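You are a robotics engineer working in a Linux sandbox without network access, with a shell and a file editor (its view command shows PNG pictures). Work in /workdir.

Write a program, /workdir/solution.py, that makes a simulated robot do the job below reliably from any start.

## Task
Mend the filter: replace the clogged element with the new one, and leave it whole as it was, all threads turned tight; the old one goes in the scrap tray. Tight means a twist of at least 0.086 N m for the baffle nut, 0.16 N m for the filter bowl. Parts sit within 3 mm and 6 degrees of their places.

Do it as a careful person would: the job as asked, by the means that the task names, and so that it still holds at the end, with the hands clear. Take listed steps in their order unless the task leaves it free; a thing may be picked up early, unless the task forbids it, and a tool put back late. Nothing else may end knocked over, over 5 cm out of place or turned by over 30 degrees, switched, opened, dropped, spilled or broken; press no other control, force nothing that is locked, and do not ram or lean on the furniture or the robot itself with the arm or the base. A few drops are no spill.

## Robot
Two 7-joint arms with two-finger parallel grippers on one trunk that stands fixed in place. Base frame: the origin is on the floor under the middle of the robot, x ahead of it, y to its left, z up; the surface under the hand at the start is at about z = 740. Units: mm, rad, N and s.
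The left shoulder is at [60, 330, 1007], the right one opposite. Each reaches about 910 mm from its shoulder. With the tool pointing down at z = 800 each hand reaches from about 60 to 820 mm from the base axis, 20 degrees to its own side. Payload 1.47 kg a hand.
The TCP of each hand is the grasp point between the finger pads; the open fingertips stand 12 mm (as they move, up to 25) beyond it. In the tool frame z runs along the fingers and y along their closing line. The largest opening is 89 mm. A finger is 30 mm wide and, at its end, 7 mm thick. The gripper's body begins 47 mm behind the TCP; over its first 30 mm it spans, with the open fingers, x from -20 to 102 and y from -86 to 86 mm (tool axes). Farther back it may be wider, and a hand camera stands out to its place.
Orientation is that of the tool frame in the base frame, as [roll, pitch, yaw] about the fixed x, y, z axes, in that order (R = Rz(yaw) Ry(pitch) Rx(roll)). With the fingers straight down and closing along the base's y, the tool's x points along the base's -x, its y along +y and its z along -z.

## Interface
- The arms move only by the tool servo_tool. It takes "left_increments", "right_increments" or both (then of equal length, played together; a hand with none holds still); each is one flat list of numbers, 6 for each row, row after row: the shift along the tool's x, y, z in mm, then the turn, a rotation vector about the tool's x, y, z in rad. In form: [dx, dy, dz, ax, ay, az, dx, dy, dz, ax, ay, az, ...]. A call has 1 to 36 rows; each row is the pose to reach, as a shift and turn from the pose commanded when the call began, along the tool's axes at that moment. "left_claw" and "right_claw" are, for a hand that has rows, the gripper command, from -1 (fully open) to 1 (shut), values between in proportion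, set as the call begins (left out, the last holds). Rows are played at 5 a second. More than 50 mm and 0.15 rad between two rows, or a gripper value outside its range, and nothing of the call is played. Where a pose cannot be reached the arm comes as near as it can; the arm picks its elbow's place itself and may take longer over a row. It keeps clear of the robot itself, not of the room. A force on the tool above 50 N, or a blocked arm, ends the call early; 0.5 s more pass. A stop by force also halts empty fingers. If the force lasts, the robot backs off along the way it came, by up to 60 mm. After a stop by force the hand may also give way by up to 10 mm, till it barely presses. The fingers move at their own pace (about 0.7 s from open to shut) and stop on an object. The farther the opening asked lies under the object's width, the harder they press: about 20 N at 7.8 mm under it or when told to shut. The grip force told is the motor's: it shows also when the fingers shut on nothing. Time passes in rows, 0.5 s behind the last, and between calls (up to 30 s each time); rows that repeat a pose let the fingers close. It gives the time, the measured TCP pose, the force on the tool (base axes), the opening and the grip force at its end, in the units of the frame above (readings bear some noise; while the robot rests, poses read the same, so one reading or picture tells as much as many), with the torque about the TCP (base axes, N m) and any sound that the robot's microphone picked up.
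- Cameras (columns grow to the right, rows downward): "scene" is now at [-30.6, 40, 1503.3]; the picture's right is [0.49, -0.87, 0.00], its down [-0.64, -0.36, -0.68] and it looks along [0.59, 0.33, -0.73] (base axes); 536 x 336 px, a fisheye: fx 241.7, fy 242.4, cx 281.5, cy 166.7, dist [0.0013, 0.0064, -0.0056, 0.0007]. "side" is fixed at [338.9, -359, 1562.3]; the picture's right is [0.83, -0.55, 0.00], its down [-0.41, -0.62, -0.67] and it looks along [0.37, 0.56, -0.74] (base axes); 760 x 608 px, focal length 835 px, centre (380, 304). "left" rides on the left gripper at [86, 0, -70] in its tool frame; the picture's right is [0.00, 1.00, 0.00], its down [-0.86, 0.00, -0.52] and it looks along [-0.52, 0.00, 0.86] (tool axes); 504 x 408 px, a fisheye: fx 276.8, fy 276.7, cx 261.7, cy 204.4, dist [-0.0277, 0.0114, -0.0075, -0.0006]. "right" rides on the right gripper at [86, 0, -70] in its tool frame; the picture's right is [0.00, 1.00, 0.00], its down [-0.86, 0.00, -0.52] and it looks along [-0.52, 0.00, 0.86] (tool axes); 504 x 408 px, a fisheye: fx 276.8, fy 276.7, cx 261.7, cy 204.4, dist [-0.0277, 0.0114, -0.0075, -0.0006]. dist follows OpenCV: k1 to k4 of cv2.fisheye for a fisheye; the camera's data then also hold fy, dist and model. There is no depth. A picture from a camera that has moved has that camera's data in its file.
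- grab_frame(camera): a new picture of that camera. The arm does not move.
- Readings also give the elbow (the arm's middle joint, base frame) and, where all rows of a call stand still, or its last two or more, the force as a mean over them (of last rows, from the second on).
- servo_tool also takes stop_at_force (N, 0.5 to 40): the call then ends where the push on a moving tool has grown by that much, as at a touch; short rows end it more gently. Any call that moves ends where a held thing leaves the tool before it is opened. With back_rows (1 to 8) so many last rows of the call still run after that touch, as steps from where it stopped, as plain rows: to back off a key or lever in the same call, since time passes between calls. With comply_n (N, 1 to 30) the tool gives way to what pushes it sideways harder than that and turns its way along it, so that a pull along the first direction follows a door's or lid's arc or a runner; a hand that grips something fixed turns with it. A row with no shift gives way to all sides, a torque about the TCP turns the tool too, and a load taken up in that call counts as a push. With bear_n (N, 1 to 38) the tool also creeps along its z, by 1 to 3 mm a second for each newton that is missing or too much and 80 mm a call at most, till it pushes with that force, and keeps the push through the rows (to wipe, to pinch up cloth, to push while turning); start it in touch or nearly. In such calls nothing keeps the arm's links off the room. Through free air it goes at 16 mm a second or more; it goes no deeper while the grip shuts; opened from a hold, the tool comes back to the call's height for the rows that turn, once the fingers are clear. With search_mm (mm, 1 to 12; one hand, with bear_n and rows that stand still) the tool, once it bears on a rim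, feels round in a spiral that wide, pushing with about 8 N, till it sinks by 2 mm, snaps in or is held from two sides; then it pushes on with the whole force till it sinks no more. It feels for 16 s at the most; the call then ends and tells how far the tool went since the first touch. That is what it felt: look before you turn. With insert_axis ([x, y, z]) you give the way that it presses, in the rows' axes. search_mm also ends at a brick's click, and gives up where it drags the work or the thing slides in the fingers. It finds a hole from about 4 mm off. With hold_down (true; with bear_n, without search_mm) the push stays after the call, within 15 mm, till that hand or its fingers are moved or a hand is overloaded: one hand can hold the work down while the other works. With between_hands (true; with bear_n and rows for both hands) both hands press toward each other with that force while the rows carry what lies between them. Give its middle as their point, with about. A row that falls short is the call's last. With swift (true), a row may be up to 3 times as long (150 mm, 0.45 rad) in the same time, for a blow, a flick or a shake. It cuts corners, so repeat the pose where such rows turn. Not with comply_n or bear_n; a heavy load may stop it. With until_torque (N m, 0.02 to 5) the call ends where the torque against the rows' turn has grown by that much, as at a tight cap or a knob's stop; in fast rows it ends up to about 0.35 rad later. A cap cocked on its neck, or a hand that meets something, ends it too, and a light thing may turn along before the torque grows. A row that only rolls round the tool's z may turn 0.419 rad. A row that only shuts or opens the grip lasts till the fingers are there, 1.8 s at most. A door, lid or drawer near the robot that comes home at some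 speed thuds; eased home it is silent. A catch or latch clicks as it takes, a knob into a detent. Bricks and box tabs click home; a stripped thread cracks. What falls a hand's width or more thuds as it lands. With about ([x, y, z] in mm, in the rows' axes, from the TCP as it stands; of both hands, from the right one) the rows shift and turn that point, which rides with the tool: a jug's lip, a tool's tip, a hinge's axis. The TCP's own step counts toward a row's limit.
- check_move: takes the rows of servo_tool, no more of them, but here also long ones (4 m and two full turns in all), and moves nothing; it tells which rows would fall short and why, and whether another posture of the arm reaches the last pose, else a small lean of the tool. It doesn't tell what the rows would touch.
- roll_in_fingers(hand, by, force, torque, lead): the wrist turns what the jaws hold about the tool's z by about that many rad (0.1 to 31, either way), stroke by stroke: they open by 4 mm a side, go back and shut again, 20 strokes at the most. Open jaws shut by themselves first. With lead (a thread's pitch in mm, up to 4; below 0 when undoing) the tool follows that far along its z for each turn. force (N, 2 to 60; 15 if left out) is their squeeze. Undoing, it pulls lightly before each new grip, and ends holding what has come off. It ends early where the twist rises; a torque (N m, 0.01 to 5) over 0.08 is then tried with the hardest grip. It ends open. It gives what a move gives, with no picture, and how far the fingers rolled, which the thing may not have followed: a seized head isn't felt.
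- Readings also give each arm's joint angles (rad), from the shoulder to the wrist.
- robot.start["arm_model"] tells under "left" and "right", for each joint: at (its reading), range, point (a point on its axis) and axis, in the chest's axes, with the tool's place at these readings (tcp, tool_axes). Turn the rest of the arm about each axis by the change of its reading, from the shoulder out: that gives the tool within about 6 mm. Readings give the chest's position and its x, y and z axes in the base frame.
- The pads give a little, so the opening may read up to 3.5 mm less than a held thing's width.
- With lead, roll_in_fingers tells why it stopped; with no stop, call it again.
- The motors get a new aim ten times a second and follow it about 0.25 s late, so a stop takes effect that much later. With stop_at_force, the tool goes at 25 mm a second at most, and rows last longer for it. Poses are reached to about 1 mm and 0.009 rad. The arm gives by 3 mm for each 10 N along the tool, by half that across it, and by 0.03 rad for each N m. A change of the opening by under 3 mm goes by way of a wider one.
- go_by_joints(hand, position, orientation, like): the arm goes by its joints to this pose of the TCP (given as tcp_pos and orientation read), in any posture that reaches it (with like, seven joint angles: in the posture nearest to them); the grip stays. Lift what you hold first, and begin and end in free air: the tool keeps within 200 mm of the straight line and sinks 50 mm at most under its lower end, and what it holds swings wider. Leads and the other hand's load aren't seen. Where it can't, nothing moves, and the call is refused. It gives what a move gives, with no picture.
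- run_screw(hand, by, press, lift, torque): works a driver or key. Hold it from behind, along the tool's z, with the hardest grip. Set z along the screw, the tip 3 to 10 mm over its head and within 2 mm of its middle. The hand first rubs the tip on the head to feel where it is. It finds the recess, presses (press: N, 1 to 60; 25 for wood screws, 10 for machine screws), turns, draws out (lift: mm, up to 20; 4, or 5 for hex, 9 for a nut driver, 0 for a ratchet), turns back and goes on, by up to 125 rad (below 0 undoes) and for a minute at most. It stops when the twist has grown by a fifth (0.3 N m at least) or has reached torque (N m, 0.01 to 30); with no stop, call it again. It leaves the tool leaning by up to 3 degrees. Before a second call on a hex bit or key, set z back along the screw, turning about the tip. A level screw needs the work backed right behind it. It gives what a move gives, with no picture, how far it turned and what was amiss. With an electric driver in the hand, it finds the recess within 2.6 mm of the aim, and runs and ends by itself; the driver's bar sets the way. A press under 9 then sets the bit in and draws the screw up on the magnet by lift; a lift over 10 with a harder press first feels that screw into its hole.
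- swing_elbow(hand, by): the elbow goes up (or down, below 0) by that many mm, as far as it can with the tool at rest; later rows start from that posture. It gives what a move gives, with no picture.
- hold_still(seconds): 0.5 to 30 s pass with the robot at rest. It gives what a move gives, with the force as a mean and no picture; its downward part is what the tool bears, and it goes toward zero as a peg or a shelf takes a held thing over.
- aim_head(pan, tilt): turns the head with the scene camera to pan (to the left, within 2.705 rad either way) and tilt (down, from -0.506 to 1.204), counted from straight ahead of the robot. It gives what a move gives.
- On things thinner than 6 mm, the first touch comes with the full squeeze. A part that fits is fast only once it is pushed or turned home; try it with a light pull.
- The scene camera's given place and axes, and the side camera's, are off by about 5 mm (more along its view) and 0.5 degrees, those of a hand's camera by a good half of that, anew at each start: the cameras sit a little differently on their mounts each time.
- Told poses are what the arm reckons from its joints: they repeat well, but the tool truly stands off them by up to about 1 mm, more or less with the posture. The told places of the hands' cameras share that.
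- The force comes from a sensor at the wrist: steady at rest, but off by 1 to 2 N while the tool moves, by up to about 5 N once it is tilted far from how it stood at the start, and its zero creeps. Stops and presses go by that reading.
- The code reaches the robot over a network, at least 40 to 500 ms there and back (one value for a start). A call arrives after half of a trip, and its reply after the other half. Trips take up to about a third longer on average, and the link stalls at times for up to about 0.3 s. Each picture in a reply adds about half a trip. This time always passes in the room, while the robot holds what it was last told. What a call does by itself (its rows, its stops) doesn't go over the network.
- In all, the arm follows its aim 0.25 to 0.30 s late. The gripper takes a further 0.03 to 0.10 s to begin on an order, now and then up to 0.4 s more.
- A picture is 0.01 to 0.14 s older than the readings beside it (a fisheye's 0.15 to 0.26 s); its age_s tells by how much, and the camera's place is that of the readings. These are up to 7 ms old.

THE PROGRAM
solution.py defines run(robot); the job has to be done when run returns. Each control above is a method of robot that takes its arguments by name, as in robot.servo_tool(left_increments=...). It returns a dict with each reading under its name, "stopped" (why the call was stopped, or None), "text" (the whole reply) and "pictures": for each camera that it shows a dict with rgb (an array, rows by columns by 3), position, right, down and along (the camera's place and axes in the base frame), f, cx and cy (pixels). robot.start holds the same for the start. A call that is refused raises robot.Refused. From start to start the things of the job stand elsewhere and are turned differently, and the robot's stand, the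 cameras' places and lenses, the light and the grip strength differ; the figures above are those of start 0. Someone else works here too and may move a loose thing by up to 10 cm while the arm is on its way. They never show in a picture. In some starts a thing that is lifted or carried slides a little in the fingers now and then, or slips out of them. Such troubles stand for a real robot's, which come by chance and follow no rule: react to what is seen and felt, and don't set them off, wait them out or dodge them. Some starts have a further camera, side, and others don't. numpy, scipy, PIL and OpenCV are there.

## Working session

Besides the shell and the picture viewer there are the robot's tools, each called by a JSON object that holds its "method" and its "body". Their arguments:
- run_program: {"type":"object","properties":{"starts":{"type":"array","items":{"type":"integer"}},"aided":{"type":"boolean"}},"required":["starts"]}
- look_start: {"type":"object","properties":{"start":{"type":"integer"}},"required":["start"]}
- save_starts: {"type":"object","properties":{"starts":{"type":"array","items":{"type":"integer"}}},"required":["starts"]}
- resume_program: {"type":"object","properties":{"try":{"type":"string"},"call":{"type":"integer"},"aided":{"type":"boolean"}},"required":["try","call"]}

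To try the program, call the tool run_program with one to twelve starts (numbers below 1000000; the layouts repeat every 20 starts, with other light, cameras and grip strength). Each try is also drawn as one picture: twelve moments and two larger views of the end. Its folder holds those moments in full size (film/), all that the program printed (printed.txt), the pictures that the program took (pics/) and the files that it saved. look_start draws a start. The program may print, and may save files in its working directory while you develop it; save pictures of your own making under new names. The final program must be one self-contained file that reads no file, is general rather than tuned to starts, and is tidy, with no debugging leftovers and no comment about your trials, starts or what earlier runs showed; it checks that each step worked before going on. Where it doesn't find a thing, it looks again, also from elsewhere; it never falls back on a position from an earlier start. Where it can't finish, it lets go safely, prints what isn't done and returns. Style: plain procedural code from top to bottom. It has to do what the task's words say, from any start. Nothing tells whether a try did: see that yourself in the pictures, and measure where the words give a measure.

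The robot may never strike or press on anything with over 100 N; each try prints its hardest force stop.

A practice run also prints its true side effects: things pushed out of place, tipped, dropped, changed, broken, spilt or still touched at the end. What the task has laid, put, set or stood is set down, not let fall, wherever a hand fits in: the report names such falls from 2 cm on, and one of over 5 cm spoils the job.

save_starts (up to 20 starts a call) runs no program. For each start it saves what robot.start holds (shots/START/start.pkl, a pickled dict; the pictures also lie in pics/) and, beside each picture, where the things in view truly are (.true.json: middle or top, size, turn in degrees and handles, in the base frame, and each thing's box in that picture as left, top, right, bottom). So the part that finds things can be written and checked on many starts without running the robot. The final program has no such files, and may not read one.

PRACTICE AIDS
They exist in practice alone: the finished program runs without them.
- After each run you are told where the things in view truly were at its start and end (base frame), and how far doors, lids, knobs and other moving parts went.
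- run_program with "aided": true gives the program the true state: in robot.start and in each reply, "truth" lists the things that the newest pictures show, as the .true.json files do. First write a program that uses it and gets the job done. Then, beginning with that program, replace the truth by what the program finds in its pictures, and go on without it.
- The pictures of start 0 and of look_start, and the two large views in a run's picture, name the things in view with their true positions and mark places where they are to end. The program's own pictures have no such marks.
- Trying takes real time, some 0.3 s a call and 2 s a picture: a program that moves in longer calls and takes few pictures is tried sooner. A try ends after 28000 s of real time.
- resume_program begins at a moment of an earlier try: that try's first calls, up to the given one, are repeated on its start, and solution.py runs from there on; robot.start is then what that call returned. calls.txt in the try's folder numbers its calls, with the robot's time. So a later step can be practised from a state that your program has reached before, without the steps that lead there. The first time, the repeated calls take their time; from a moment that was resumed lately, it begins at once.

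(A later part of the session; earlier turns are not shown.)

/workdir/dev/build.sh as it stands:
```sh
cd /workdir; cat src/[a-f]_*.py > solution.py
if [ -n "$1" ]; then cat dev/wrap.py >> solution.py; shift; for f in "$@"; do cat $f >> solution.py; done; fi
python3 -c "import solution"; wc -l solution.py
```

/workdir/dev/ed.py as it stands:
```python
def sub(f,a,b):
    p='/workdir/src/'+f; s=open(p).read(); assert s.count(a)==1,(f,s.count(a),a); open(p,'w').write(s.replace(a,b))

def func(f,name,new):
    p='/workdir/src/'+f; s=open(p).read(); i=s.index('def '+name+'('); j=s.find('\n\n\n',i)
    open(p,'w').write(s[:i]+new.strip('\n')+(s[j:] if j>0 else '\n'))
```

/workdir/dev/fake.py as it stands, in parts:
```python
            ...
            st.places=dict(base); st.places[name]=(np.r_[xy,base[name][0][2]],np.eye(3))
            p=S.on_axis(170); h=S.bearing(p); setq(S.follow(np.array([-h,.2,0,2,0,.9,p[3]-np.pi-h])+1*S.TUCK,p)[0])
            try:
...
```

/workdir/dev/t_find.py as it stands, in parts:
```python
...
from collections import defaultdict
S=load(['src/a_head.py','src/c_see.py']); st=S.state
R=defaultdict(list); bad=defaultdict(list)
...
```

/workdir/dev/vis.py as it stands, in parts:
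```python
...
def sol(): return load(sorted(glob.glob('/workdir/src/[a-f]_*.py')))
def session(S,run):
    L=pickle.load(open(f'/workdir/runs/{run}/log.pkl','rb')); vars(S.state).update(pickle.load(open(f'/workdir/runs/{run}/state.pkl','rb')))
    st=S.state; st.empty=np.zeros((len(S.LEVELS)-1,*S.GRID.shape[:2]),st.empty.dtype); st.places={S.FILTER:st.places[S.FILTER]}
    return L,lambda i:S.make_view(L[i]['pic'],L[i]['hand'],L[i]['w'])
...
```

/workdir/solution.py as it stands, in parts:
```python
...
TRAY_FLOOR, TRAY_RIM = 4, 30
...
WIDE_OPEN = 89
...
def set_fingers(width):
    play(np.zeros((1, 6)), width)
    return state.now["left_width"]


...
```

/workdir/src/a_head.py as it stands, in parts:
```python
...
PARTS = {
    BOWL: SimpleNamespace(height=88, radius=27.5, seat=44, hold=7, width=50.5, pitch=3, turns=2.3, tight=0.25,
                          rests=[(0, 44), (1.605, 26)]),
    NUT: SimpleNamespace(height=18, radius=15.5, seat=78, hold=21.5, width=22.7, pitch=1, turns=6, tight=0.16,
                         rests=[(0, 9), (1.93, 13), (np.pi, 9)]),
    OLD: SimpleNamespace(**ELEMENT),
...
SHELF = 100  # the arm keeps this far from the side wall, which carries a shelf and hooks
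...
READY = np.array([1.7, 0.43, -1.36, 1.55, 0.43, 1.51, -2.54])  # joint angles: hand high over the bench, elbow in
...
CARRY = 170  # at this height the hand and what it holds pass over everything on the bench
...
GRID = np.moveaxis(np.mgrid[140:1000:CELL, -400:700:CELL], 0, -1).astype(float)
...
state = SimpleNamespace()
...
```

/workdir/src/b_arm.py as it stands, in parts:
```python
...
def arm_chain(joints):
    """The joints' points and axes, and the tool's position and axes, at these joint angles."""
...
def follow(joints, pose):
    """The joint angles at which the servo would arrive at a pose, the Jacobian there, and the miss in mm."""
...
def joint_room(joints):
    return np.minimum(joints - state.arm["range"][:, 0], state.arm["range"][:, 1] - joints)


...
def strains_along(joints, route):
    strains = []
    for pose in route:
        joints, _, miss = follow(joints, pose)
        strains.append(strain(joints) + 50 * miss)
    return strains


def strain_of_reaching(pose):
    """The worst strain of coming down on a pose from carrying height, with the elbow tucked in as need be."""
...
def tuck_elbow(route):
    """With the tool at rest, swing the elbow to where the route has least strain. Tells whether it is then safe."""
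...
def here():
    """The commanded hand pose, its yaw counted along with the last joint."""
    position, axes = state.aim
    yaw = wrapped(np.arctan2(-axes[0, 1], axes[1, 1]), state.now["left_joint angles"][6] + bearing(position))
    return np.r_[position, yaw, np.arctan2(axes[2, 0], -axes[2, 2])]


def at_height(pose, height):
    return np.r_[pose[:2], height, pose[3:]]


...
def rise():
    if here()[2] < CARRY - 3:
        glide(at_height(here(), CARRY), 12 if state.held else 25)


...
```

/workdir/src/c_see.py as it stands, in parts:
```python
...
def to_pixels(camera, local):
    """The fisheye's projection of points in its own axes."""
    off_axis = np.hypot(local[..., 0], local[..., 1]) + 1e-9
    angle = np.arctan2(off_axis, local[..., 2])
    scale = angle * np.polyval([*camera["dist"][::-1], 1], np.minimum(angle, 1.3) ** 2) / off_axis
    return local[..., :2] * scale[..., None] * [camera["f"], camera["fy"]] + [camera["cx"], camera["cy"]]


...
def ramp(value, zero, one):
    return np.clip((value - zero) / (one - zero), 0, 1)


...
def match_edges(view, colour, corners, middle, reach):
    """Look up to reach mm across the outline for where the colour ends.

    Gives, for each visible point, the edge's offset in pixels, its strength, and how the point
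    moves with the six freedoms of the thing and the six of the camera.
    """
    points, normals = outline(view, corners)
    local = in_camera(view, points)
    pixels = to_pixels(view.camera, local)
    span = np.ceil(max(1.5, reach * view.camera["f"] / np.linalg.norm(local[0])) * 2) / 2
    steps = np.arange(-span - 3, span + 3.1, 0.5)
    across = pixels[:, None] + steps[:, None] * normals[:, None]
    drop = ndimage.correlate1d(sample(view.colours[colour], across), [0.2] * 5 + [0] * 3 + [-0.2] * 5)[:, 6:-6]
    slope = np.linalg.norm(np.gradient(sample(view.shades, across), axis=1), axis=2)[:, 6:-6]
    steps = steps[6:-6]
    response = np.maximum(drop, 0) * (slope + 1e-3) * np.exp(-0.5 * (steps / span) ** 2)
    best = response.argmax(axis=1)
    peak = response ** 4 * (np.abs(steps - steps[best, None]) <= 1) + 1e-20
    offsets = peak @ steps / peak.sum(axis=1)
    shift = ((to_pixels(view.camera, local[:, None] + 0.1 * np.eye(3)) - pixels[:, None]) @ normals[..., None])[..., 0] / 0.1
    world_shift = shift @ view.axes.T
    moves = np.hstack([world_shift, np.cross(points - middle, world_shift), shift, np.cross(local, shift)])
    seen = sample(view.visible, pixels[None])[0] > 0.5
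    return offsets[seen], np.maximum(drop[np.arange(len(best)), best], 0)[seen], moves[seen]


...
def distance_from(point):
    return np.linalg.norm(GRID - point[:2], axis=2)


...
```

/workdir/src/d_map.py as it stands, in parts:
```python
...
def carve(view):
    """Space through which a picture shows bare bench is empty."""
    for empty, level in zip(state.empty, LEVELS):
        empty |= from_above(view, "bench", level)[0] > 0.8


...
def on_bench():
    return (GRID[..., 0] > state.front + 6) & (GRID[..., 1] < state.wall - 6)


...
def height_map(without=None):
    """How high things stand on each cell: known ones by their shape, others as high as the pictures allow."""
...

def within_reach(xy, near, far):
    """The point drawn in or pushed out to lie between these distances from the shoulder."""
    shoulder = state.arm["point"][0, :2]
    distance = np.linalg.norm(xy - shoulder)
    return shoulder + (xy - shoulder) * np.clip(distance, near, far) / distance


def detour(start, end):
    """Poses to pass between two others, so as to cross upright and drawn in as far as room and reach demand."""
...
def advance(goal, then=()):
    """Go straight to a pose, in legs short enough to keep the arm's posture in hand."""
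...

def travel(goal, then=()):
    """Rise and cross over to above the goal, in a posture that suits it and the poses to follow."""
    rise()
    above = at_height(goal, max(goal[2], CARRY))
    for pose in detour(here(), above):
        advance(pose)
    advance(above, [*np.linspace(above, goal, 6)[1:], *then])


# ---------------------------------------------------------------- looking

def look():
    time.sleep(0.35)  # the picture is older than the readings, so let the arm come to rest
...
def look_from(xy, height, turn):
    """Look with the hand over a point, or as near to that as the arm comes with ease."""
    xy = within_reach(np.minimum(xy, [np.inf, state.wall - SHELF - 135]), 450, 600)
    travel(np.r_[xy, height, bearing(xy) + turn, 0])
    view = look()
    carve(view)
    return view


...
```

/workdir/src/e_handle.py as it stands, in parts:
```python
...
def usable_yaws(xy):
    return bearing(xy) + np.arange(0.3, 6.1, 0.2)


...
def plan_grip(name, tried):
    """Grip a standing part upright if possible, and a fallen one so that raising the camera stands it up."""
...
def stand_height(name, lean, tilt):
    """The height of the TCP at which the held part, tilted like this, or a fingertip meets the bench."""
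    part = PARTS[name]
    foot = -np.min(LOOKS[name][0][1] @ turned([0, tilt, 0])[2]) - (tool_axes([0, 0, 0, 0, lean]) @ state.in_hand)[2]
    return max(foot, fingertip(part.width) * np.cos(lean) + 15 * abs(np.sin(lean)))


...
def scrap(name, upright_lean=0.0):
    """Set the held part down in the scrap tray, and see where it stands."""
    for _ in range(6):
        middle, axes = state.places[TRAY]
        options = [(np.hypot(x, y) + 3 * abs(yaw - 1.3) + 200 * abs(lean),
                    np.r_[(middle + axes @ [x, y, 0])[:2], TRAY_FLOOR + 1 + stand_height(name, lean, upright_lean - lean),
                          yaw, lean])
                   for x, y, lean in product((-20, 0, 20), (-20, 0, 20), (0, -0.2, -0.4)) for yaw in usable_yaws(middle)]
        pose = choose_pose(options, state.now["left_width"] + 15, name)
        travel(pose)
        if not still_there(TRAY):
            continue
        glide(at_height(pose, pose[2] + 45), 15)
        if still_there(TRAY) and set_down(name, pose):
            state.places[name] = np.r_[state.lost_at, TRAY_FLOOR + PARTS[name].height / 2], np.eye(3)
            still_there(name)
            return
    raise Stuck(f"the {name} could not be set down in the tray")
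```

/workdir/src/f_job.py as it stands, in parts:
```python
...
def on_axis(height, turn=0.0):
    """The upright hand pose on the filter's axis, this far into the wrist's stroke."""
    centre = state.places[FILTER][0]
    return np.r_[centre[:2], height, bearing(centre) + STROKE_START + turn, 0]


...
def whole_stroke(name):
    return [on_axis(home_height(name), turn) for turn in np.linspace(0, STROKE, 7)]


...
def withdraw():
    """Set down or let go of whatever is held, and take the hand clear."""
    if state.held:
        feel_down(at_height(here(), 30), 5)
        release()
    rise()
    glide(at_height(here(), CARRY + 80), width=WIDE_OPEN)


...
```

```bash
cd /workdir; sed -i 's/+1\*S.TUCK/+.4*S.TUCK/' dev/fake.py; for g in "022_start41 022_start55 022_start54 022_start48 022_start51" "022_start53 024_start72 022_start36 024_start69 024_start70"; do (OMP_NUM_THREADS=1 timeout 560 python3 dev/fake.py 14 $g &) ; done | cat
```

```text
022_start53 [448.  39.] leans 13 maxstrain 0 q2 0.13 1.36 elb 55 42 [('new', [452, 436], 'arm '), ('new', [460.0, 420.0, 39.0, 1.9, 0.0], 197), ('new', [528.0, 400.0, 39.0, 3.2, 0.0], 197), ('new', [568.0, 388.0, 39.0, 1.6, 0.0], 197), ('new', [395.3, 399.9, 40.5, 3.1, -0.2], 197), ('new', [414.6, 330.0, 40.5, 2.5, -0.2], 197), ('new', [540.0, 416.0, 39.0, 1.5, 0.0], 197), ('new', [568.0, 380.0, 39.0, 1.6, 0.0], 197), ('new', [426.8, 370.3, 40.5, 2.6, -0.2], 197), ('new', [435.1, 370.9, 40.5, 2.8, -0.2], 197), ('new', [552.0, 352.0, 39.0, 0.7, 0.0], 197), ('new', [448.0, 340.0, 39.0, 0.9, 0.0], 197), ('new', [431.2, 335.3, 40.5, 2.9, -0.2], 197), ('new', [539.2, 432.8, 40.5, 1.3, -0.2], 197), ('baf', [339.0, 12.9, 32.1, 1.3, -0.2], 197), ('baf', [368.0, 0.0, 30.5, 0.1, 0.0], 197), ('baf', [364.0, 36.0, 30.5, 0.1, 0.0], 197), ('baf',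 [372.0, -64.0, 30.5, 5.0, 0.0], 197), ('baf', [288.0, -84.0, 30.5, 1.6, 0.0], 197), ('baf', [311.2, -43.4, 32.1, 3.3, -0.2], 197), ('baf', [331.6, 12.8, 32.1, 1.4, -0.2], 197), ('baf', [282.0, 38.9, 33.6, 1.8, -0.4], 197), ('baf', [376.0, 32.0, 30.5, 0.1, 0.0], 197), ('baf', [236.4, -17.3, 33.6, 1.6, -0.4], 197), ('baf', [364.0, 24.0, 30.5, 0.1, 0.0], 197), ('baf', [336.4, 32.8, 32.1, 1.7, -0.2], 197), ('baf', [279.0, -67.0, 32.1, 1.2, -0.2], 197), ('baf', [348.0, 12.0, 30.5, 1.3, 0.0], 197), ('fil', [628.0, 96.0, 51.0, 0.3, 0.0], 197), ('fil', [612.0, 8.0, 51.0, 1.2, 0.0], 197), ('fil', [540.0, 16.0, 51.0, 0.7, 0.0], 197), ('fil', [604.0, 56.0, 51.0, 1.0, 0.0], 197), ('fil', [612.0, 56.0, 51.0, 0.8, 0.0], 197), ('fil', [532.0, 136.0, 51.0, 1.3, 0.0], 197), ('fil', [536.0, -36.0, 51.0, 1.2, 0.0], 197), ('fil', [568.0, 96.0, 51.0, 1.3, 0.0], 197), ('fil', [528.0, 16.0, 51.0, 0.5, 0.0], 197), ('fil', [576.0, -40.0, 51.0, 1.3, 0.0], 197), ('fil', [580.0, 132.0, 51.0, 1.1, 0.0], 197), ('fil', [600.0, 88.0, 51.0, 0.9, 0.0], 197), ('fil', [592.0, 32.0, 51.0, 1.4, 0.0], 197), ('fil', [580.0, -24.0, 51.0, 1.3, 0.0], 197)]
022_start41 [548.  -9.] leans 17 maxstrain 7 q2 0.20 1.61 elb 34 4 [('new', [377.7, 8.0, 40.9, 5.1, 0.2], 178), ('new', [420.2, 81.2, 40.9, 0.3, 0.2], 159), ('fil', [380, 16], 'arm '), ('fil', [460.0, -68.0, 51.0, 1.3, 0.0], 181)]
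024_start72 [648.  90.] leans 0 maxstrain 108 q2 0.25 1.07 elb 89 0 []
022_start36 [448.  91.] leans 4 maxstrain 0 q2 0.02 1.25 elb 58 42 [('new', [364.0, 12.0, 39.0, 1.3, 0.0], 285), ('new', [388.0, -12.0, 39.0, 5.1, 0.0], 285), ('new', [340.0, 0.0, 39.0, 1.6, 0.0], 285), ('new', [428.0, 16.0, 39.0, 2.0, 0.0], 285), ('new', [400.0, -12.0, 39.0, 4.9, 0.0], 285), ('new', [294.9, 48.9, 40.5, 1.2, -0.2], 285), ('new', [307.0, 56.9, 40.5, 1.3, -0.2], 285), ('new', [312.0, 8.0, 39.0, 1.4, 0.0], 285), ('new', [364.0, -8.0, 39.0, 4.9, 0.0], 285), ('new', [337.9, 85.3, 40.5, 2.2, -0.2], 285), ('new', [316.0, 20.0, 39.0, 1.2, 0.0], 285), ('new', [308.0, 36.0, 39.0, 1.2, 0.0], 285), ('new', [416.0, 8.0, 39.0, 5.2, 0.0], 285), ('new', [360.0, -24.0, 39.0, 0.0, 0.0], 285), ('baf', [600.0, 352.0, 30.5, 5.9, 0.0], 285), ('baf', [548.0, 328.0, 30.5, 1.3, 0.0], 285), ('baf', [520.0, 380.0, 30.5, 1.2, 0.0], 285), ('baf', [532.0, 408.0, 30.5, 1.3, 0.0], 285), ('baf', [594.9, 292.2, 33.1, 0.6, -0.3], 285), ('baf', [564.0, 324.0, 30.5, 1.3, 0.0], 285), ('baf', [540.0, 400.0, 30.5, 1.2, 0.0], 285), ('baf', [616.0, 444.0, 30.5, 6.1, 0.0], 285), ('baf', [508.0, 368.0, 30.5, 1.4, 0.0], 285), ('baf', [540.0, 324.0, 30.5, 1.3, 0.0], 285), ('baf', [616.0, 404.0, 30.5, 6.0, 0.0], 285), ('baf', [604.0, 332.0, 30.5, 5.9, 0.0], 285), ('baf', [564.0, 324.0, 30.5, 1.3, 0.0], 285), ('baf', [476.0, 328.0, 30.5, 1.7, 0.0], 285), ('fil', [524.0, 80.0, 51.0, 0.4, 0.0], 285), ('fil', [556.0, 32.0, 51.0, 1.4, 0.0], 285), ('fil', [600.0, 12.0, 51.0, 1.4, 0.0], 285), ('fil', [528.0, 52.0, 51.0, 2.2, 0.0], 285), ('fil', [536.0, 56.0, 51.0, 0.6, 0.0], 285), ('fil', [596.0, 28.0, 51.0, 1.0, 0.0], 285), ('fil', [524.0, 56.0, 51.0, 0.4, 0.0], 285), ('fil', [580.0, 4.0, 51.0, 1.3, 0.0], 285), ('fil', [568.0, -4.0, 51.0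, 1.1, 0.0], 285), ('fil', [588.0, 24.0, 51.0, 1.2, 0.0], 285), ('fil', [592.0, 24.0, 51.0, 1.2, 0.0], 285), ('fil', [548.0, 48.0, 51.0, 1.8, 0.0], 285), ('fil', [544.0, 20.0, 51.0, 1.3, 0.0], 285), ('fil', [592.0, 132.0, 51.0, -0.1, 0.0], 285)]
022_start55 [448.  91.] leans 17 maxstrain 0 q2 0.03 1.24 elb 59 42 [('new', [338.5, 432.8, 41.6, 3.3, -0.3], 284), ('new', [389.9, 401.4, 41.6, 2.7, -0.3], 284), ('new', [333.1, 361.0, 42.0, 2.8, -0.4], 284), ('new', [426.1, 385.5, 40.5, 2.3, -0.2], 284), ('new', [437.9, 333.3, 41.6, 2.7, -0.3], 284), ('new', [411.0, 398.6, 40.5, 2.7, -0.2], 284), ('new', [324, 444], 'arm '), ('new', [423.2, 335.3, 40.5, 2.9, -0.2], 284), ('new', [283.1, 394.4, 41.9, 5.8, 0.6], 284), ('new', [385.9, 307.7, 41.9, 4.9, 0.6], 284), ('new', [311.9, 348.4, 41.9, 6.0, 0.6], 284), ('new', [305.5, 398.5, 42.0, 3.0, -0.4], 284), ('new', [387.3, 436.2, 40.5, 3.2, -0.2], 284), ('new', [403.3, 360.2, 40.5, 3.2, -0.2], 284), ('baf', [284.0, -48.0, 30.5, 1.7, 0.0], 284), ('baf', [357.6, 121.2, 32.1, 2.1, -0.2], 284), ('baf', [388.0, 20.0, 30.5, 0.9, 0.0], 284), ('baf', [284.8, 64.9, 32.1, 1.8, -0.2], 284), ('baf', [376.0, 0.0, 30.5, 4.9, 0.0], 284), ('baf', [356.0, 0.0, 30.5, 1.5, 0.0], 284), ('baf', [360.0, 4.0, 30.5, 1.5, 0.0], 284), ('baf', [316.5, 84.8, 32.1, 1.7, -0.2], 284), ('baf', [376.0, 68.0, 30.5, 0.2, 0.0], 284), ('baf', [265.3, 57.0, 32.1, 2.0, -0.2], 284), ('baf', [256.0, -4.0, 30.5, 1.3, 0.0], 284), ('baf', [396.0, -4.0, 30.5, 4.9, 0.0], 284), ('baf', [312.0, -24.0, 30.5, 1.3, 0.0], 284), ('baf', [300.0, -40.0, 30.5, 1.5, 0.0], 284), ('fil', [528.0, 144.0, 51.0, 1.3, 0.0], 284), ('fil', [596.0, 144.0, 51.0, 1.4, 0.0], 284), ('fil', [552.0, 40.0, 51.0, 1.4, 0.0], 284), ('fil', [556.0, 152.0, 51.0, 1.4, 0.0], 284), ('fil', [564.0, 168.0, 51.0, 1.4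, 0.0], 284), ('fil', [616.0, 152.0, 51.0, 0.8, 0.0], 284), ('fil', [620.0, 28.0, 51.0, 1.2, 0.0], 284), ('fil', [552.0, 40.0, 51.0, 1.4, 0.0], 284), ('fil', [592.0, 20.0, 51.0, 1.4, 0.0], 284), ('fil', [528.0, 76.0, 51.0, 0.6, 0.0], 284), ('fil', [632.0, 68.0, 51.0, 0.9, 0.0], 284), ('fil', [644.0, 56.0, 51.0, 0.5, 0.0], 284), ('fil', [568.0, 56.0, 51.0, 1.2, 0.0], 284), ('fil', [592.0, 24.0, 51.0, 1.4, 0.0], 284)]
024_start69 [499. -10.] leans 11 maxstrain 101 q2 0.19 1.85 elb 32 7 [('new', [336, 12], 'arm '), ('new', [330.6, -98.0, 40.5, 2.5, -0.2], 199), ('new', [316, 24], 'arm '), ('new', [432.0, -64.0, 39.0, -0.1, 0.0], 194), ('new', [356, 20], 'arm '), ('new', [328.8, -0.3, 41.6, 2.4, -0.3], 208), ('new', [357.7, -19.2, 41.6, 2.6, -0.3], 169)]
022_start54 [598.  -9.] leans 17 maxstrain 33 q2 0.36 1.30 elb 47 0 []
024_start70 [498.  91.] leans 9 maxstrain 0 q2 0.19 1.13 elb 62 42 [('new', [379.2, 124.8, 40.5, 1.3, -0.2], 155), ('new', [524.0, 188.0, 39.0, 2.8, 0.0], 155), ('new', [420.0, 116.0, 39.0, 3.8, 0.0], 155), ('new', [431.7, 107.0, 40.9, 3.4, 0.2], 155), ('new', [416.0, 108.0, 39.0, 0.7, 0.0], 155), ('new', [496.0, 192.0, 39.0, 2.4, 0.0], 155), ('new', [368.0, 104.0, 39.0, 1.3, 0.0], 155), ('new', [508.0, 164.0, 39.0, 3.9, 0.0], 155), ('new', [388.0, 92.0, 39.0, 1.3, 0.0], 155), ('new', [369.1, 174.9, 42.0, 1.3, -0.4], 155), ('new', [391.3, 152.2, 40.5, 3.2, -0.2], 155), ('new', [524.0, 208.0, 39.0, 2.6, 0.0], 155), ('new', [362.4, 165.8, 40.5, 2.4, -0.2], 155), ('new', [388.0, 128.0, 39.0, 1.1, 0.0], 155), ('baf', [319.2, 72.9, 32.1, 1.3, -0.2], 155), ('baf', [404.0, 104.0, 30.5, 0.7, 0.0], 155), ('baf', [416.0, 68.0, 30.5, 0.3, 0.0], 155), ('baf', [316.6, 92.8, 32.1, 1.8, -0.2], 155), ('baf', [372.0, 4.0, 30.5, 1.3, 0.0], 155), ('baf', [324.0, 20.0, 30.5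, 1.2, 0.0], 155), ('baf', [375.2, 112.9, 32.1, 1.3, -0.2], 155), ('baf', [336.0, -8.0, 30.5, 1.2, 0.0], 155), ('baf', [340.0, 56.0, 30.5, 1.3, 0.0], 155), ('baf', [384.0, -56.0, 30.5, 0.6, 0.0], 155), ('baf', [432.0, 32.0, 30.5, 0.6, 0.0], 155), ('baf', [416.0, 84.0, 30.5, 0.3, 0.0], 155), ('baf', [291.4, 24.8, 32.1, 1.4, -0.2], 155), ('baf', [328.0, -36.0, 30.5, 1.6, 0.0], 155), ('fil', [576.0, 112.0, 51.0, 0.5, 0.0], 155), ('fil', [700.0, 72.0, 51.0, 1.3, 0.0], 155), ('fil', [656.0, 84.0, 51.0, 1.3, 0.0], 155), ('fil', [636.0, 88.0, 51.0, 1.3, 0.0], 155), ('fil', [640.0, 0.0, 51.0, 1.4, 0.0], 155), ('fil', [624.0, 92.0, 51.0, 1.3, 0.0], 155), ('fil', [672.0, 96.0, 51.0, 0.9, 0.0], 155), ('fil', [672.0, 36.0, 51.0, 1.3, 0.0], 155), ('fil', [640.0, -24.0, 51.0, 0.8, 0.0], 155), ('fil', [588.0, 96.0, 51.0, 0.9, 0.0], 155), ('fil', [632.0, 12.0, 51.0, 1.4, 0.0], 155), ('fil', [648.0, 88.0, 51.0, 1.3, 0.0], 155), ('fil', [680.0, 44.0, 51.0, 1.3, 0.0], 155), ('fil', [636.0, 40.0, 51.0, 1.2, 0.0], 155)]
022_start48 [498.  39.] leans 10 maxstrain 110 q2 0.24 1.20 elb 61 0 []
022_start51 [648.  91.] leans 12 maxstrain 69 q2 0.29 1.13 elb 89 0 []
```

```bash
cd /workdir; python3 - <<'E'
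import sys; sys.path.insert(0,'dev')
from ed import *
func('b_arm.py','strain','''
def strain(joints):
    """How bad a posture is, in mm.

    It counts sticking out toward the side wall, a low wrist, joints near their ends, and a shoulder
    that is near its singular posture or beyond it, from where the servo may flip the elbow outward.
    """
    points, axes, tcp, tool = arm_chain(joints)
    shoulder, elbow, wrist = points[1] - 135 * axes[1], points[3] + 145 * axes[3], points[5] + 100 * axes[5]
    arm_out = max(shoulder[1] + 50, elbow[1] + 10 + 25 * ramp(elbow[2], 500, 420))
    hand_out = max(wrist[1], tcp[1] - 280 * tool[1, 2] + 65)
    over = max(arm_out, hand_out) - state.wall + SHELF
    low = max(0, 150 - min(points[5, 2], wrist[2] + 30)) + max(0, 380 - points[3, 2])
    cramped = np.maximum(0, 0.15 - joint_room(joints)).sum() + max(0, 0.7 - joints[3])
    singular = max(0, 0.38 - np.hypot(joints[1], np.cos(joints[2]))) + 0.2 * max(0, joints[2] - 0.4)
    return max(0, over + 25) + 12 * max(0, over) + low + 1000 * (cramped + singular)
''')
E
cat > dev/fake.py <<'E'
import sys; sys.path.insert(0,'dev')
from vis import *
from scipy import ndimage
from scipy.spatial.transform import Rotation as R
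S=sol(); st=S.state; mx={}
def setq(q):
    P,A,t,T=S.arm_chain(q); st.now={'left_joint angles':q,'left_width':40,'left_tcp_pos':t+st.origin,'left_orientation':R.from_matrix(T).as_euler('xyz'),'stopped':None}; st.aim=(t,T)
    for k,v in dict(s=S.strain(q),sing=-np.hypot(q[1],np.cos(q[2])),q2=q[1],q3=q[2],elb=-P[3][1]).items(): mx[k]=round(float(max(mx.get(k,-999),v)),2)
    return st.now
def glide(goal,step=40,**k):
    for p in np.linspace(S.here(),goal,16)[1:]: setq(S.follow(st.now['left_joint angles'],p)[0])
S.glide=glide
class Rb:
    def go_by_joints(s,like,**k):
        q=np.array(like); p=S.here(); return setq(S.follow(q+rng.uniform(-.15,.15)*np.linalg.svd(S.follow(q,p)[1])[2][-1],p)[0])
rng=np.random.default_rng(1); N=int(sys.argv[1])
for run in sys.argv[2:]:
    run=run.split('/')[-1]; L,V=session(S,run); st.robot=Rb(); st.held=None
    for i in range(8): S.carve(V(i))
    base=next(e['places'] for e in L if len(e['places'])==6); bad=[]; lean=0; mx.clear()
    st.places=dict(base); setq(S.READY.copy()); S.travel(S.on_axis(170)); q0=st.now['left_joint angles']
    for name in(S.NEW,S.NUT,S.BOWL):
        st.places=dict(base); room=ndimage.distance_transform_edt(S.on_bench()&(S.height_map(name)==0))*4
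        d=S.distance_from(base[name][0]); C=S.GRID[(room>S.PARTS[name].radius+6)&(d<100)&(d>30)]
        for xy in [base[name][0][:2],*C[rng.choice(len(C),N)]]:
            st.places=dict(base); st.places[name]=(np.r_[xy,base[name][0][2]],np.eye(3)); setq(q0); stage='plan'
            try:
                pose=S.plan_grip(name,[]); stage='go'; S.travel(pose); glide(pose); lean+=pose[4]!=0; stage='back'
                S.travel(S.on_axis(170,S.STROKE),then=S.whole_stroke(S.BOWL)[::-1])
                if mx['s']>150: bad.append((name[:3],pose.round(1).tolist(),round(mx.pop('s'))))
            except S.Stuck as e: bad.append((name[:3],xy.astype(int).tolist(),stage))
        base={k:v for k,v in base.items() if k!=name}
    print(run,base[S.FILTER][0][:2].round(),'leans',lean,mx,len(bad),bad[:4],flush=True)
E
for g in "022_start41 022_start55 022_start54 022_start48 022_start51" "022_start53 024_start72 022_start36 024_start69 024_start70"; do (OMP_NUM_THREADS=1 timeout 560 python3 dev/fake.py 14 $g &) ; done | cat
```

```text
022_start53 [448.  39.] leans 7 {'sing': -0.36, 'q2': 1.25, 'q3': -0.58, 'elb': -53.74, 's': 97.03} 2 [('new', [452, 436], 'go'), ('new', [460.0, 420.0, 39.0, 1.9, 0.0], 155)]
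024_start72 [648.  90.] leans 0 {'s': 24.7, 'sing': -0.48, 'q2': 1.17, 'q3': 0.05, 'elb': -52.21} 0 []
022_start41 [548.  -9.] leans 11 {'s': 27.7, 'sing': -0.38, 'q2': 1.13, 'q3': 0.43, 'elb': -63.8} 0 []
022_start36 [448.  91.] leans 3 {'sing': -0.19, 'q2': 1.18, 'q3': 0.01, 'elb': -60.37, 's': 133.34} 2 [('new', [380, 136], 'go'), ('new', [372.0, -20.0, 39.0, -0.5, 0.0], 189)]
022_start55 [448.  91.] leans 18 {'sing': -0.28, 'q2': 1.25, 'q3': -0.48, 'elb': -52.71, 's': 0.0} 2 [('baf', [260, 68], 'go'), ('baf', [400.0, -8.0, 30.5, 4.9, 0.0], 177)]
024_start69 [499. -10.] leans 7 {'s': 20.41, 'sing': -0.48, 'q2': 1.12, 'q3': 0.42, 'elb': -64.51} 0 []
024_start70 [498.  91.] leans 9 {'sing': -0.02, 'q2': 1.22, 'q3': -0.26, 'elb': -51.47, 's': 49.55} 1 [('new', [368.2, 193.2, 40.9, 0.3, 0.2], 475)]
022_start54 [598.  -9.] leans 14 {'sing': -0.21, 'q2': 1.4, 'q3': -0.01, 'elb': -44.46, 's': 134.94} 4 [('fil', [427.3, 72.3, 51.0, 1.3, 0.0], 190), ('fil', [399.7, 91.0, 52.7, 1.3, -0.2], 157), ('fil', [403.6, 134.0, 54.2, 1.4, -0.3], 153), ('fil', [403.6, 130.0, 54.2, 1.4, -0.3], 162)]
022_start48 [498.  39.] leans 7 {'s': 29.96, 'sing': -0.38, 'q2': 1.29, 'q3': 0.21, 'elb': -54.46} 1 [('baf', [688, -16], 'plan')]
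022_start51 [648.  91.] leans 14 {'s': 34.7, 'sing': -0.48, 'q2': 1.12, 'q3': 0.01, 'elb': -63.59} 0 []
```

```bash
cd /workdir; for r in runs/02[24]_*; do grep -o 'q \[[^]]*\]' $r/log.txt | tr -d 'q[]' | awk -v r=${r##*t} '{if($2>m)m=$2}END{printf "%s:%s ",r,m}'; done; echo; cat > dev/t_case.py <<'E'
import sys; A=sys.argv[1:]; sys.argv=['',0]; exec(open('dev/fake.py').read())
run,name,x,y=A[0],getattr(S,A[1]),float(A[2]),float(A[3])
L,V=session(S,run); st.robot=Rb(); st.held=None
for i in range(8): S.carve(V(i))
base=next(e['places'] for e in L if len(e['places'])==6); st.places=dict(base); setq(S.READY.copy()); S.travel(S.on_axis(170))
for n in (S.NEW,S.NUT,S.BOWL):
    if n==name: break
    st.places.pop(n)
st.places[name]=(np.r_[x,y,base[name][0][2]],np.eye(3))
def show(t):
    q=st.now['left_joint angles']; P,A,_,_=S.arm_chain(q); print(t,S.here().round(1),q,int((P[1]-135*A[1])[1])+50,int((P[3]+145*A[3])[1]+25),int(P[3][2]),round(S.strain(q)))
def g(goal,*a,**k): glide(goal); show('glide')
S.glide=g; te=S.tuck_elbow
def t(route):
    q=st.now['left_joint angles']; v=te(route)
    if v and np.any(q!=st.now['left_joint angles']): show('tuck ')
    print('   ',v,np.round(S.strains_along(st.now['left_joint angles'],route)).astype(int)); return v
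S.tuck_elbow=t
pose=S.plan_grip(name,[]); print(pose,S.strain_of_reaching(pose),'limit',st.wall-100); show('start')
try: S.travel(pose); g(pose); S.travel(S.on_axis(170,S.STROKE),then=S.whole_stroke(S.BOWL)[::-1])
except S.Stuck as e: print(e)
E
python3 dev/t_case.py 022_start36 NEW 380 136;  python3 dev/t_case.py 022_start55 NUT 260 68
```

```text
36:0.3 41:1.1 42:0.2 44:1. 48:1.2 51:1.1 53:0.2 54:1.1 55:0.6 57: 58:1. 59: 42:1.2 57:1.2 62:1.2 63:1.1 69:1.4 70:1.2 72:1.2 73:1.2 75:1.3 77:1.2 
[384.37 135.8   40.95  -0.05   0.2 ] 0.0 limit 540.0
start [447.6  91.  170.    0.5  -0. ] [ 2.02  0.43 -1.57  2.17  0.51  1.04 -2.42] 438 341 533 0
tuck  [447.6  91.  170.    0.5  -0. ] [ 2.01  0.52 -1.59  2.16  0.59  1.08 -2.49] 437 318 522 0
    True [ 0  0  0  0  0 76]
glide [437.5 104.  170.   -0.    0. ] [ 2.14  0.36 -1.68  2.23  0.43  1.   -2.98] 452 365 542 76
tuck  [437.5 104.  170.   -0.    0. ] [ 2.56  0.07 -2.03  2.25  0.07  0.93 -2.7 ] 492 442 560 0
    True [0 0 0 0 0 0 0 0 0 0 0]
glide [384.4 135.8 170.   -0.    0.2] [ 2.59  0.18 -2.13  2.29  0.25  1.15 -2.88] 494 432 560 0
glide [384.1 135.7  40.7  -0.    0.2] [ 2.67 -0.29 -2.19  2.41 -0.23  0.75 -2.52] 500 494 538 0
glide [383.9 135.6 170.1  -0.    0.2] [ 2.55  0.2  -2.1   2.29  0.27  1.16 -2.89] 491 428 559 0
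    True [0 0 0 0 0 0]
glide [437.3 103.5 170.1  -0.   -0. ] [ 2.5   0.08 -1.98  2.25  0.09  0.93 -2.71] 488 440 560 0
tuck  [437.3 103.5 170.1  -0.   -0. ] [ 2.52  0.07 -1.99  2.25  0.08  0.93 -2.71] 489 440 560 0
    True [  1  36  72 110 150 191]
glide [442.4  97.2 170.1   2.3   0. ] [ 2.3   0.03 -1.76  2.22  0.03  0.93 -0.37] 470 445 560 190
tuck  [442.4  97.3 169.9   2.3  -0. ] [ 2.95  0.01 -2.41  2.22  0.01  0.93 -0.35] 512 451 560 49
    True [49 50 52 56 61 67 67 67 67 67 67 90  5  0  0  0  0 20]
glide [447.7  91.  170.    4.5   0. ] [ 2.97 -0.03 -2.42  2.19 -0.02  0.93  1.97] 513 451 558 68
[263.9   66.26  32.46  -0.42   0.2 ] 23.020276780590507 limit 536.0
start [447.6  90.6 170.    0.5  -0. ] [ 2.01  0.43 -1.57  2.17  0.51  1.03 -2.42] 437 340 533 0
    True [0 0 0 0 0 2]
glide [388.3  36.3 170.    0.1  -0. ] [ 2.32  0.37 -1.67  2.23  0.44  1.   -2.68] 472 355 543 1
    True [ 5 10 17 25 35 79]
glide [329.1 -18.1 170.   -0.4  -0. ] [ 2.53  0.31 -1.69  2.23  0.38  0.98 -2.94] 490 356 548 80
    False [ 53  85 117 148 177 203 194 174 133 275 155]
tuck  [329.1 -18.1 170.   -0.4  -0. ] [ 2.81  0.09 -1.91  2.25  0.1   0.93 -2.73] 507 396 560 33
    True [ 0  0  0  0  0 41]
glide [296.5  24.1 170.   -0.4   0.1] [ 2.92  0.29 -2.08  2.34  0.33  1.07 -2.93] 511 393 555 43
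    False [ 81 117 151 182 211 239 199 132  31  20   0]
    True [ 63  82 100 117 134 151]
glide [280.2  45.2 170.   -0.4   0.1] [ 2.97  0.35 -2.15  2.38  0.38  1.14 -2.99] 513 397 552 150
    False [166 182 197 211 225 239 199 133  30  19   0]
    True [158 166 174 182 189 196]
glide [272.   55.7 170.   -0.4   0.2] [ 2.99  0.39 -2.18  2.4   0.4   1.17 -3.01] 513 399 550 196
    False [204 211 218 225 232 238 199 133  30  19   0]
the arm has no safe way there
```

```bash
cd /workdir; python3 - <<'E'
import sys; sys.path.insert(0,'dev')
from ed import *
sub('e_handle.py','np.arange(0.3, 6.1, 0.2)','np.arange(0.7, 6.1, 0.2)')
E
for g in "022_start41 022_start55 022_start54 022_start48 022_start51" "022_start53 024_start72 022_start36 024_start69 024_start70"; do (OMP_NUM_THREADS=1 timeout 570 python3 dev/fake.py 20 $g &) ; done | cat
```

```text
022_start53 [448.  39.] leans 15 {'sing': -0.3, 'q2': 1.51, 'q3': -0.42, 'elb': -54.76, 's': 130.01} 3 [('new', [452, 436], 'go'), ('new', [460.0, 420.0, 39.0, 1.9, 0.0], 155), ('baf', [244, 20], 'go')]
022_start41 [548.  -9.] leans 20 {'s': 31.99, 'sing': -0.41, 'q2': 1.16, 'q3': 0.45, 'elb': -60.32} 0 []
024_start72 [648.  90.] leans 0 {'s': 18.1, 'sing': -0.48, 'q2': 1.18, 'q3': -1.0, 'elb': -56.98} 0 []
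022_start36 [448.  91.] leans 9 {'s': 116.56, 'sing': -0.26, 'q2': 1.18, 'q3': -0.92, 'elb': -57.91} 0 []
022_start55 [448.  91.] leans 30 {'sing': -0.32, 'q2': 1.26, 'q3': -0.96, 'elb': -49.29, 's': 70.33} 1 [('new', [342.5, 435.5, 41.6, 3.1, -0.3], 194)]
024_start69 [499. -10.] leans 4 {'s': 23.45, 'sing': -0.41, 'q2': 1.16, 'q3': 0.41, 'elb': -57.93} 0 []
024_start70 [498.  91.] leans 14 {'sing': -0.18, 'q2': 1.18, 'q3': -0.1, 'elb': -54.4, 's': 52.93} 2 [('new', [360.1, 214.7, 41.9, 0.3, 0.4], 161), ('new', [368.2, 206.6, 41.9, 0.3, 0.4], 195)]
022_start54 [598.  -9.] leans 28 {'s': 146.99, 'sing': -0.47, 'q2': 1.41, 'q3': -0.0, 'elb': -49.79} 0 []
022_start48 [498.  39.] leans 16 {'sing': -0.2, 'q2': 1.25, 'q3': 0.13, 'elb': -56.15, 's': 59.84} 1 [('fil', [311.7, 51.0, 52.7, 1.3, -0.2], 178)]
022_start51 [648.  91.] leans 22 {'s': 31.32, 'sing': -0.48, 'q2': 1.17, 'q3': 0.07, 'elb': -58.61} 0 []
```

```bash
cd /workdir; python3 dev/t_case.py 022_start53 NUT 244 20;  python3 dev/t_case.py 022_start53 NEW 452 436
```

```text
[243.03  16.94  32.05   1.26  -0.15] 7.719260053997857 limit 484.0
start [447.8  39.5 170.    0.5  -0. ] [ 1.91  0.48 -1.4   2.05  0.55  1.07 -2.44] 424 314 523 0
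    True [ 0  0  0  0  5 11]
glide [364.9  -5.1 170.    0.9   0. ] [ 2.3   0.58 -1.62  2.16  0.66  1.11 -1.94] 469 296 513 11
tuck  [364.9  -5.1 170.    0.9   0. ] [ 2.23  0.96 -1.72  2.12  0.98  1.37 -2.15] 462 214 441 4
    True [ 8 12 16 20 23 32]
glide [282.1 -49.8 170.    1.3   0. ] [ 2.46  1.09 -1.78  2.15  1.06  1.47 -1.6 ] 484 218 412 32
    False [ 70 106 140 172 202 230 229 227 225 217 206]
tuck  [282.1 -49.8 170.    1.3   0. ] [ 2.35  1.44 -1.91  2.13  1.28  1.79 -1.71] 474 160 322 73
    True [77 80 83 87 90 93]
glide [262.5 -16.4 170.    1.3  -0.1] [ 2.43  1.49 -1.94  2.22  1.2   1.8  -1.73] 482 175 310 93
    False [ 97 112 130 148 165 183 216 246 274 299 320]
    True [ 95  97 103 112 121 130]
glide [252.8   0.2 170.    1.3  -0.1] [ 2.47  1.52 -1.96  2.26  1.16  1.81 -1.74] 486 184 303 130
    False [139 148 156 165 174 183 216 246 274 299 320]
the arm has no safe way there
[451.98 432.71  40.55   1.56  -0.15] 14.18725136641956 limit 484.0
start [447.8  39.5 170.    0.5  -0. ] [ 1.91  0.48 -1.4   2.05  0.55  1.07 -2.44] 424 314 523 0
    True [0 0 0 0 0 0]
glide [457.2 140.  170.    0.7  -0. ] [ 2.01  0.46 -1.67  2.22  0.54  1.04 -2.37] 437 342 532 0
    True [0 0 0 0 0 0]
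glide [466.7 240.5 170.    1.   -0. ] [ 1.95  0.48 -1.82  2.3   0.54  1.04 -2.34] 429 351 533 0
    True [0 0 0 0 0 0]
glide [476.1 341.  170.    1.3  -0. ] [ 1.73  0.44 -1.84  2.31  0.5   1.02 -2.27] 401 367 538 0
    False [  0   0   0  14 102 333]
    True [0 0 0 0 0 0]
glide [480.9 391.3 170.    1.4  -0. ] [ 1.57  0.4  -1.79  2.28  0.46  1.01 -2.22] 379 382 541 0
    False [  6  14  22 101 209 329]
    True [ 1  6 10 14 18 22]
glide [483.2 416.4 170.    1.5  -0. ] [ 1.46  0.37 -1.74  2.26  0.44  1.   -2.19] 365 391 543 22
    False [ 46 100 155 209 267 328]
    True [ 25  46  73 100 127 155]
glide [484.4 429.  170.    1.5   0. ] [ 1.41  0.36 -1.71  2.24  0.43  1.   -2.17] 358 396 543 155
    False [182 209 236 267 297 328]
the arm has no safe way there
```

```bash
cd /workdir; python3 - <<'E'
import sys; sys.path.insert(0,'dev')
from ed import *
func('d_map.py','within_reach','''
def within_reach(xy, near, far):
    """The point kept off the side wall, and drawn in or pushed out to these distances from the shoulder."""
    shoulder = state.arm["point"][0, :2]
    offset = np.minimum(xy, [np.inf, state.wall - SHELF - 115]) - shoulder
    distance = np.linalg.norm(offset)
    return shoulder + offset * np.clip(distance, near, far) / distance
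''')
sub('d_map.py','within_reach(np.minimum(xy, [np.inf, state.wall - SHELF - 135]), 450, 600)','within_reach(xy, 450, 600)')
func('d_map.py','travel','''
def travel(goal, then=()):
    """Rise and cross over to above the goal, in a posture that suits it and the poses to follow."""
    rise()
    above = at_height(goal, max(goal[2], CARRY))
    stops = [here(), *detour(here(), above), above, goal]
    route = np.vstack([np.linspace(first, last, 6)[1:] for first, last in zip(stops, stops[1:])])
    tuck_elbow(route)
    for pose in stops[1:-2]:
        advance(pose)
    advance(above, [*route[-5:], *then])
''')
E
for g in "022_start41 022_start55 022_start54 022_start48 022_start51" "022_start53 024_start72 022_start36 024_start69 024_start70"; do (OMP_NUM_THREADS=1 timeout 570 python3 dev/fake.py 20 $g &) ; done | cat
```

```text
022_start53 [448.  39.] leans 15 {'s': 39.17, 'sing': -0.36, 'q2': 1.21, 'q3': -0.1, 'elb': -56.22} 0 []
024_start72 [648.  90.] leans 0 {'s': 58.6, 'sing': -0.32, 'q2': 1.16, 'q3': -0.72, 'elb': -59.04} 0 []
022_start41 [548.  -9.] leans 23 {'s': 32.89, 'sing': -0.45, 'q2': 1.16, 'q3': 0.56, 'elb': -59.87} 0 []
022_start36 [448.  91.] leans 10 {'s': 86.76, 'sing': -0.29, 'q2': 1.17, 'q3': -0.82, 'elb': -55.76} 0 []
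022_start55 [448.  91.] leans 30 {'sing': -0.2, 'q2': 1.29, 'q3': -0.15, 'elb': -50.25, 's': 70.33} 1 [('new', [344.1, 329.4, 41.9, 0.9, 0.6], 184)]
024_start69 [499. -10.] leans 9 {'s': 23.57, 'sing': -0.46, 'q2': 1.19, 'q3': 0.44, 'elb': -50.53} 0 []
024_start70 [498.  91.] leans 12 {'s': 31.48, 'sing': -0.37, 'q2': 1.13, 'q3': -0.11, 'elb': -62.57} 0 []
022_start54 [598.  -9.] leans 22 {'s': 42.54, 'sing': -0.43, 'q2': 1.2, 'q3': 0.48, 'elb': -56.58} 0 []
022_start48 [498.  39.] leans 17 {'s': 24.34, 'sing': -0.4, 'q2': 1.15, 'q3': 0.33, 'elb': -61.39} 0 []
022_start51 [648.  91.] leans 19 {'s': 30.17, 'sing': -0.36, 'q2': 1.17, 'q3': 0.45, 'elb': -57.69} 0 []
```

```bash
cd /workdir; python3 - <<'E'
import sys; sys.path.insert(0,'dev')
from ed import *
sub('f_job.py','''    glide(at_height(here(), CARRY + 80), width=WIDE_OPEN)
''','''    advance(at_height(here(), CARRY + 80))
    set_fingers(WIDE_OPEN)
''')
sub('c_see.py','''    shift = ((to_pixels(view.camera, local[:, None] + 0.1 * np.eye(3)) - pixels[:, None]) @ normals[..., None])[..., 0] / 0.1
''','''    nudged = to_pixels(view.camera, local[:, None] + 0.1 * np.eye(3))
    shift = ((nudged - pixels[:, None]) @ normals[..., None])[..., 0] / 0.1
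''')
sub('e_handle.py','''        options = [(np.hypot(x, y) + 3 * abs(yaw - 1.3) + 200 * abs(lean),
                    np.r_[(middle + axes @ [x, y, 0])[:2], TRAY_FLOOR + 1 + stand_height(name, lean, upright_lean - lean),
                          yaw, lean])
                   for x, y, lean in product((-20, 0, 20), (-20, 0, 20), (0, -0.2, -0.4)) for yaw in usable_yaws(middle)]
''','''        options = []
        for x, y, lean in product((-20, 0, 20), (-20, 0, 20), (0, -0.2, -0.4)):
            xy, height = (middle + axes @ [x, y, 0])[:2], TRAY_FLOOR + stand_height(name, lean, upright_lean - lean)
            options += [(np.hypot(x, y) + 3 * abs(yaw - 1.3) + 200 * abs(lean), np.r_[xy, height + 1, yaw, lean])
                        for yaw in usable_yaws(middle)]
''')
E
sh dev/build.sh; awk 'length>120{print FILENAME":"FNR": "length}' solution.py; python3 -m pyflakes solution.py 2>&1 | head; sh dev/build.sh dev
```

```text
1198 solution.py
python3.13: No module named pyflakes
1258 solution.py
```

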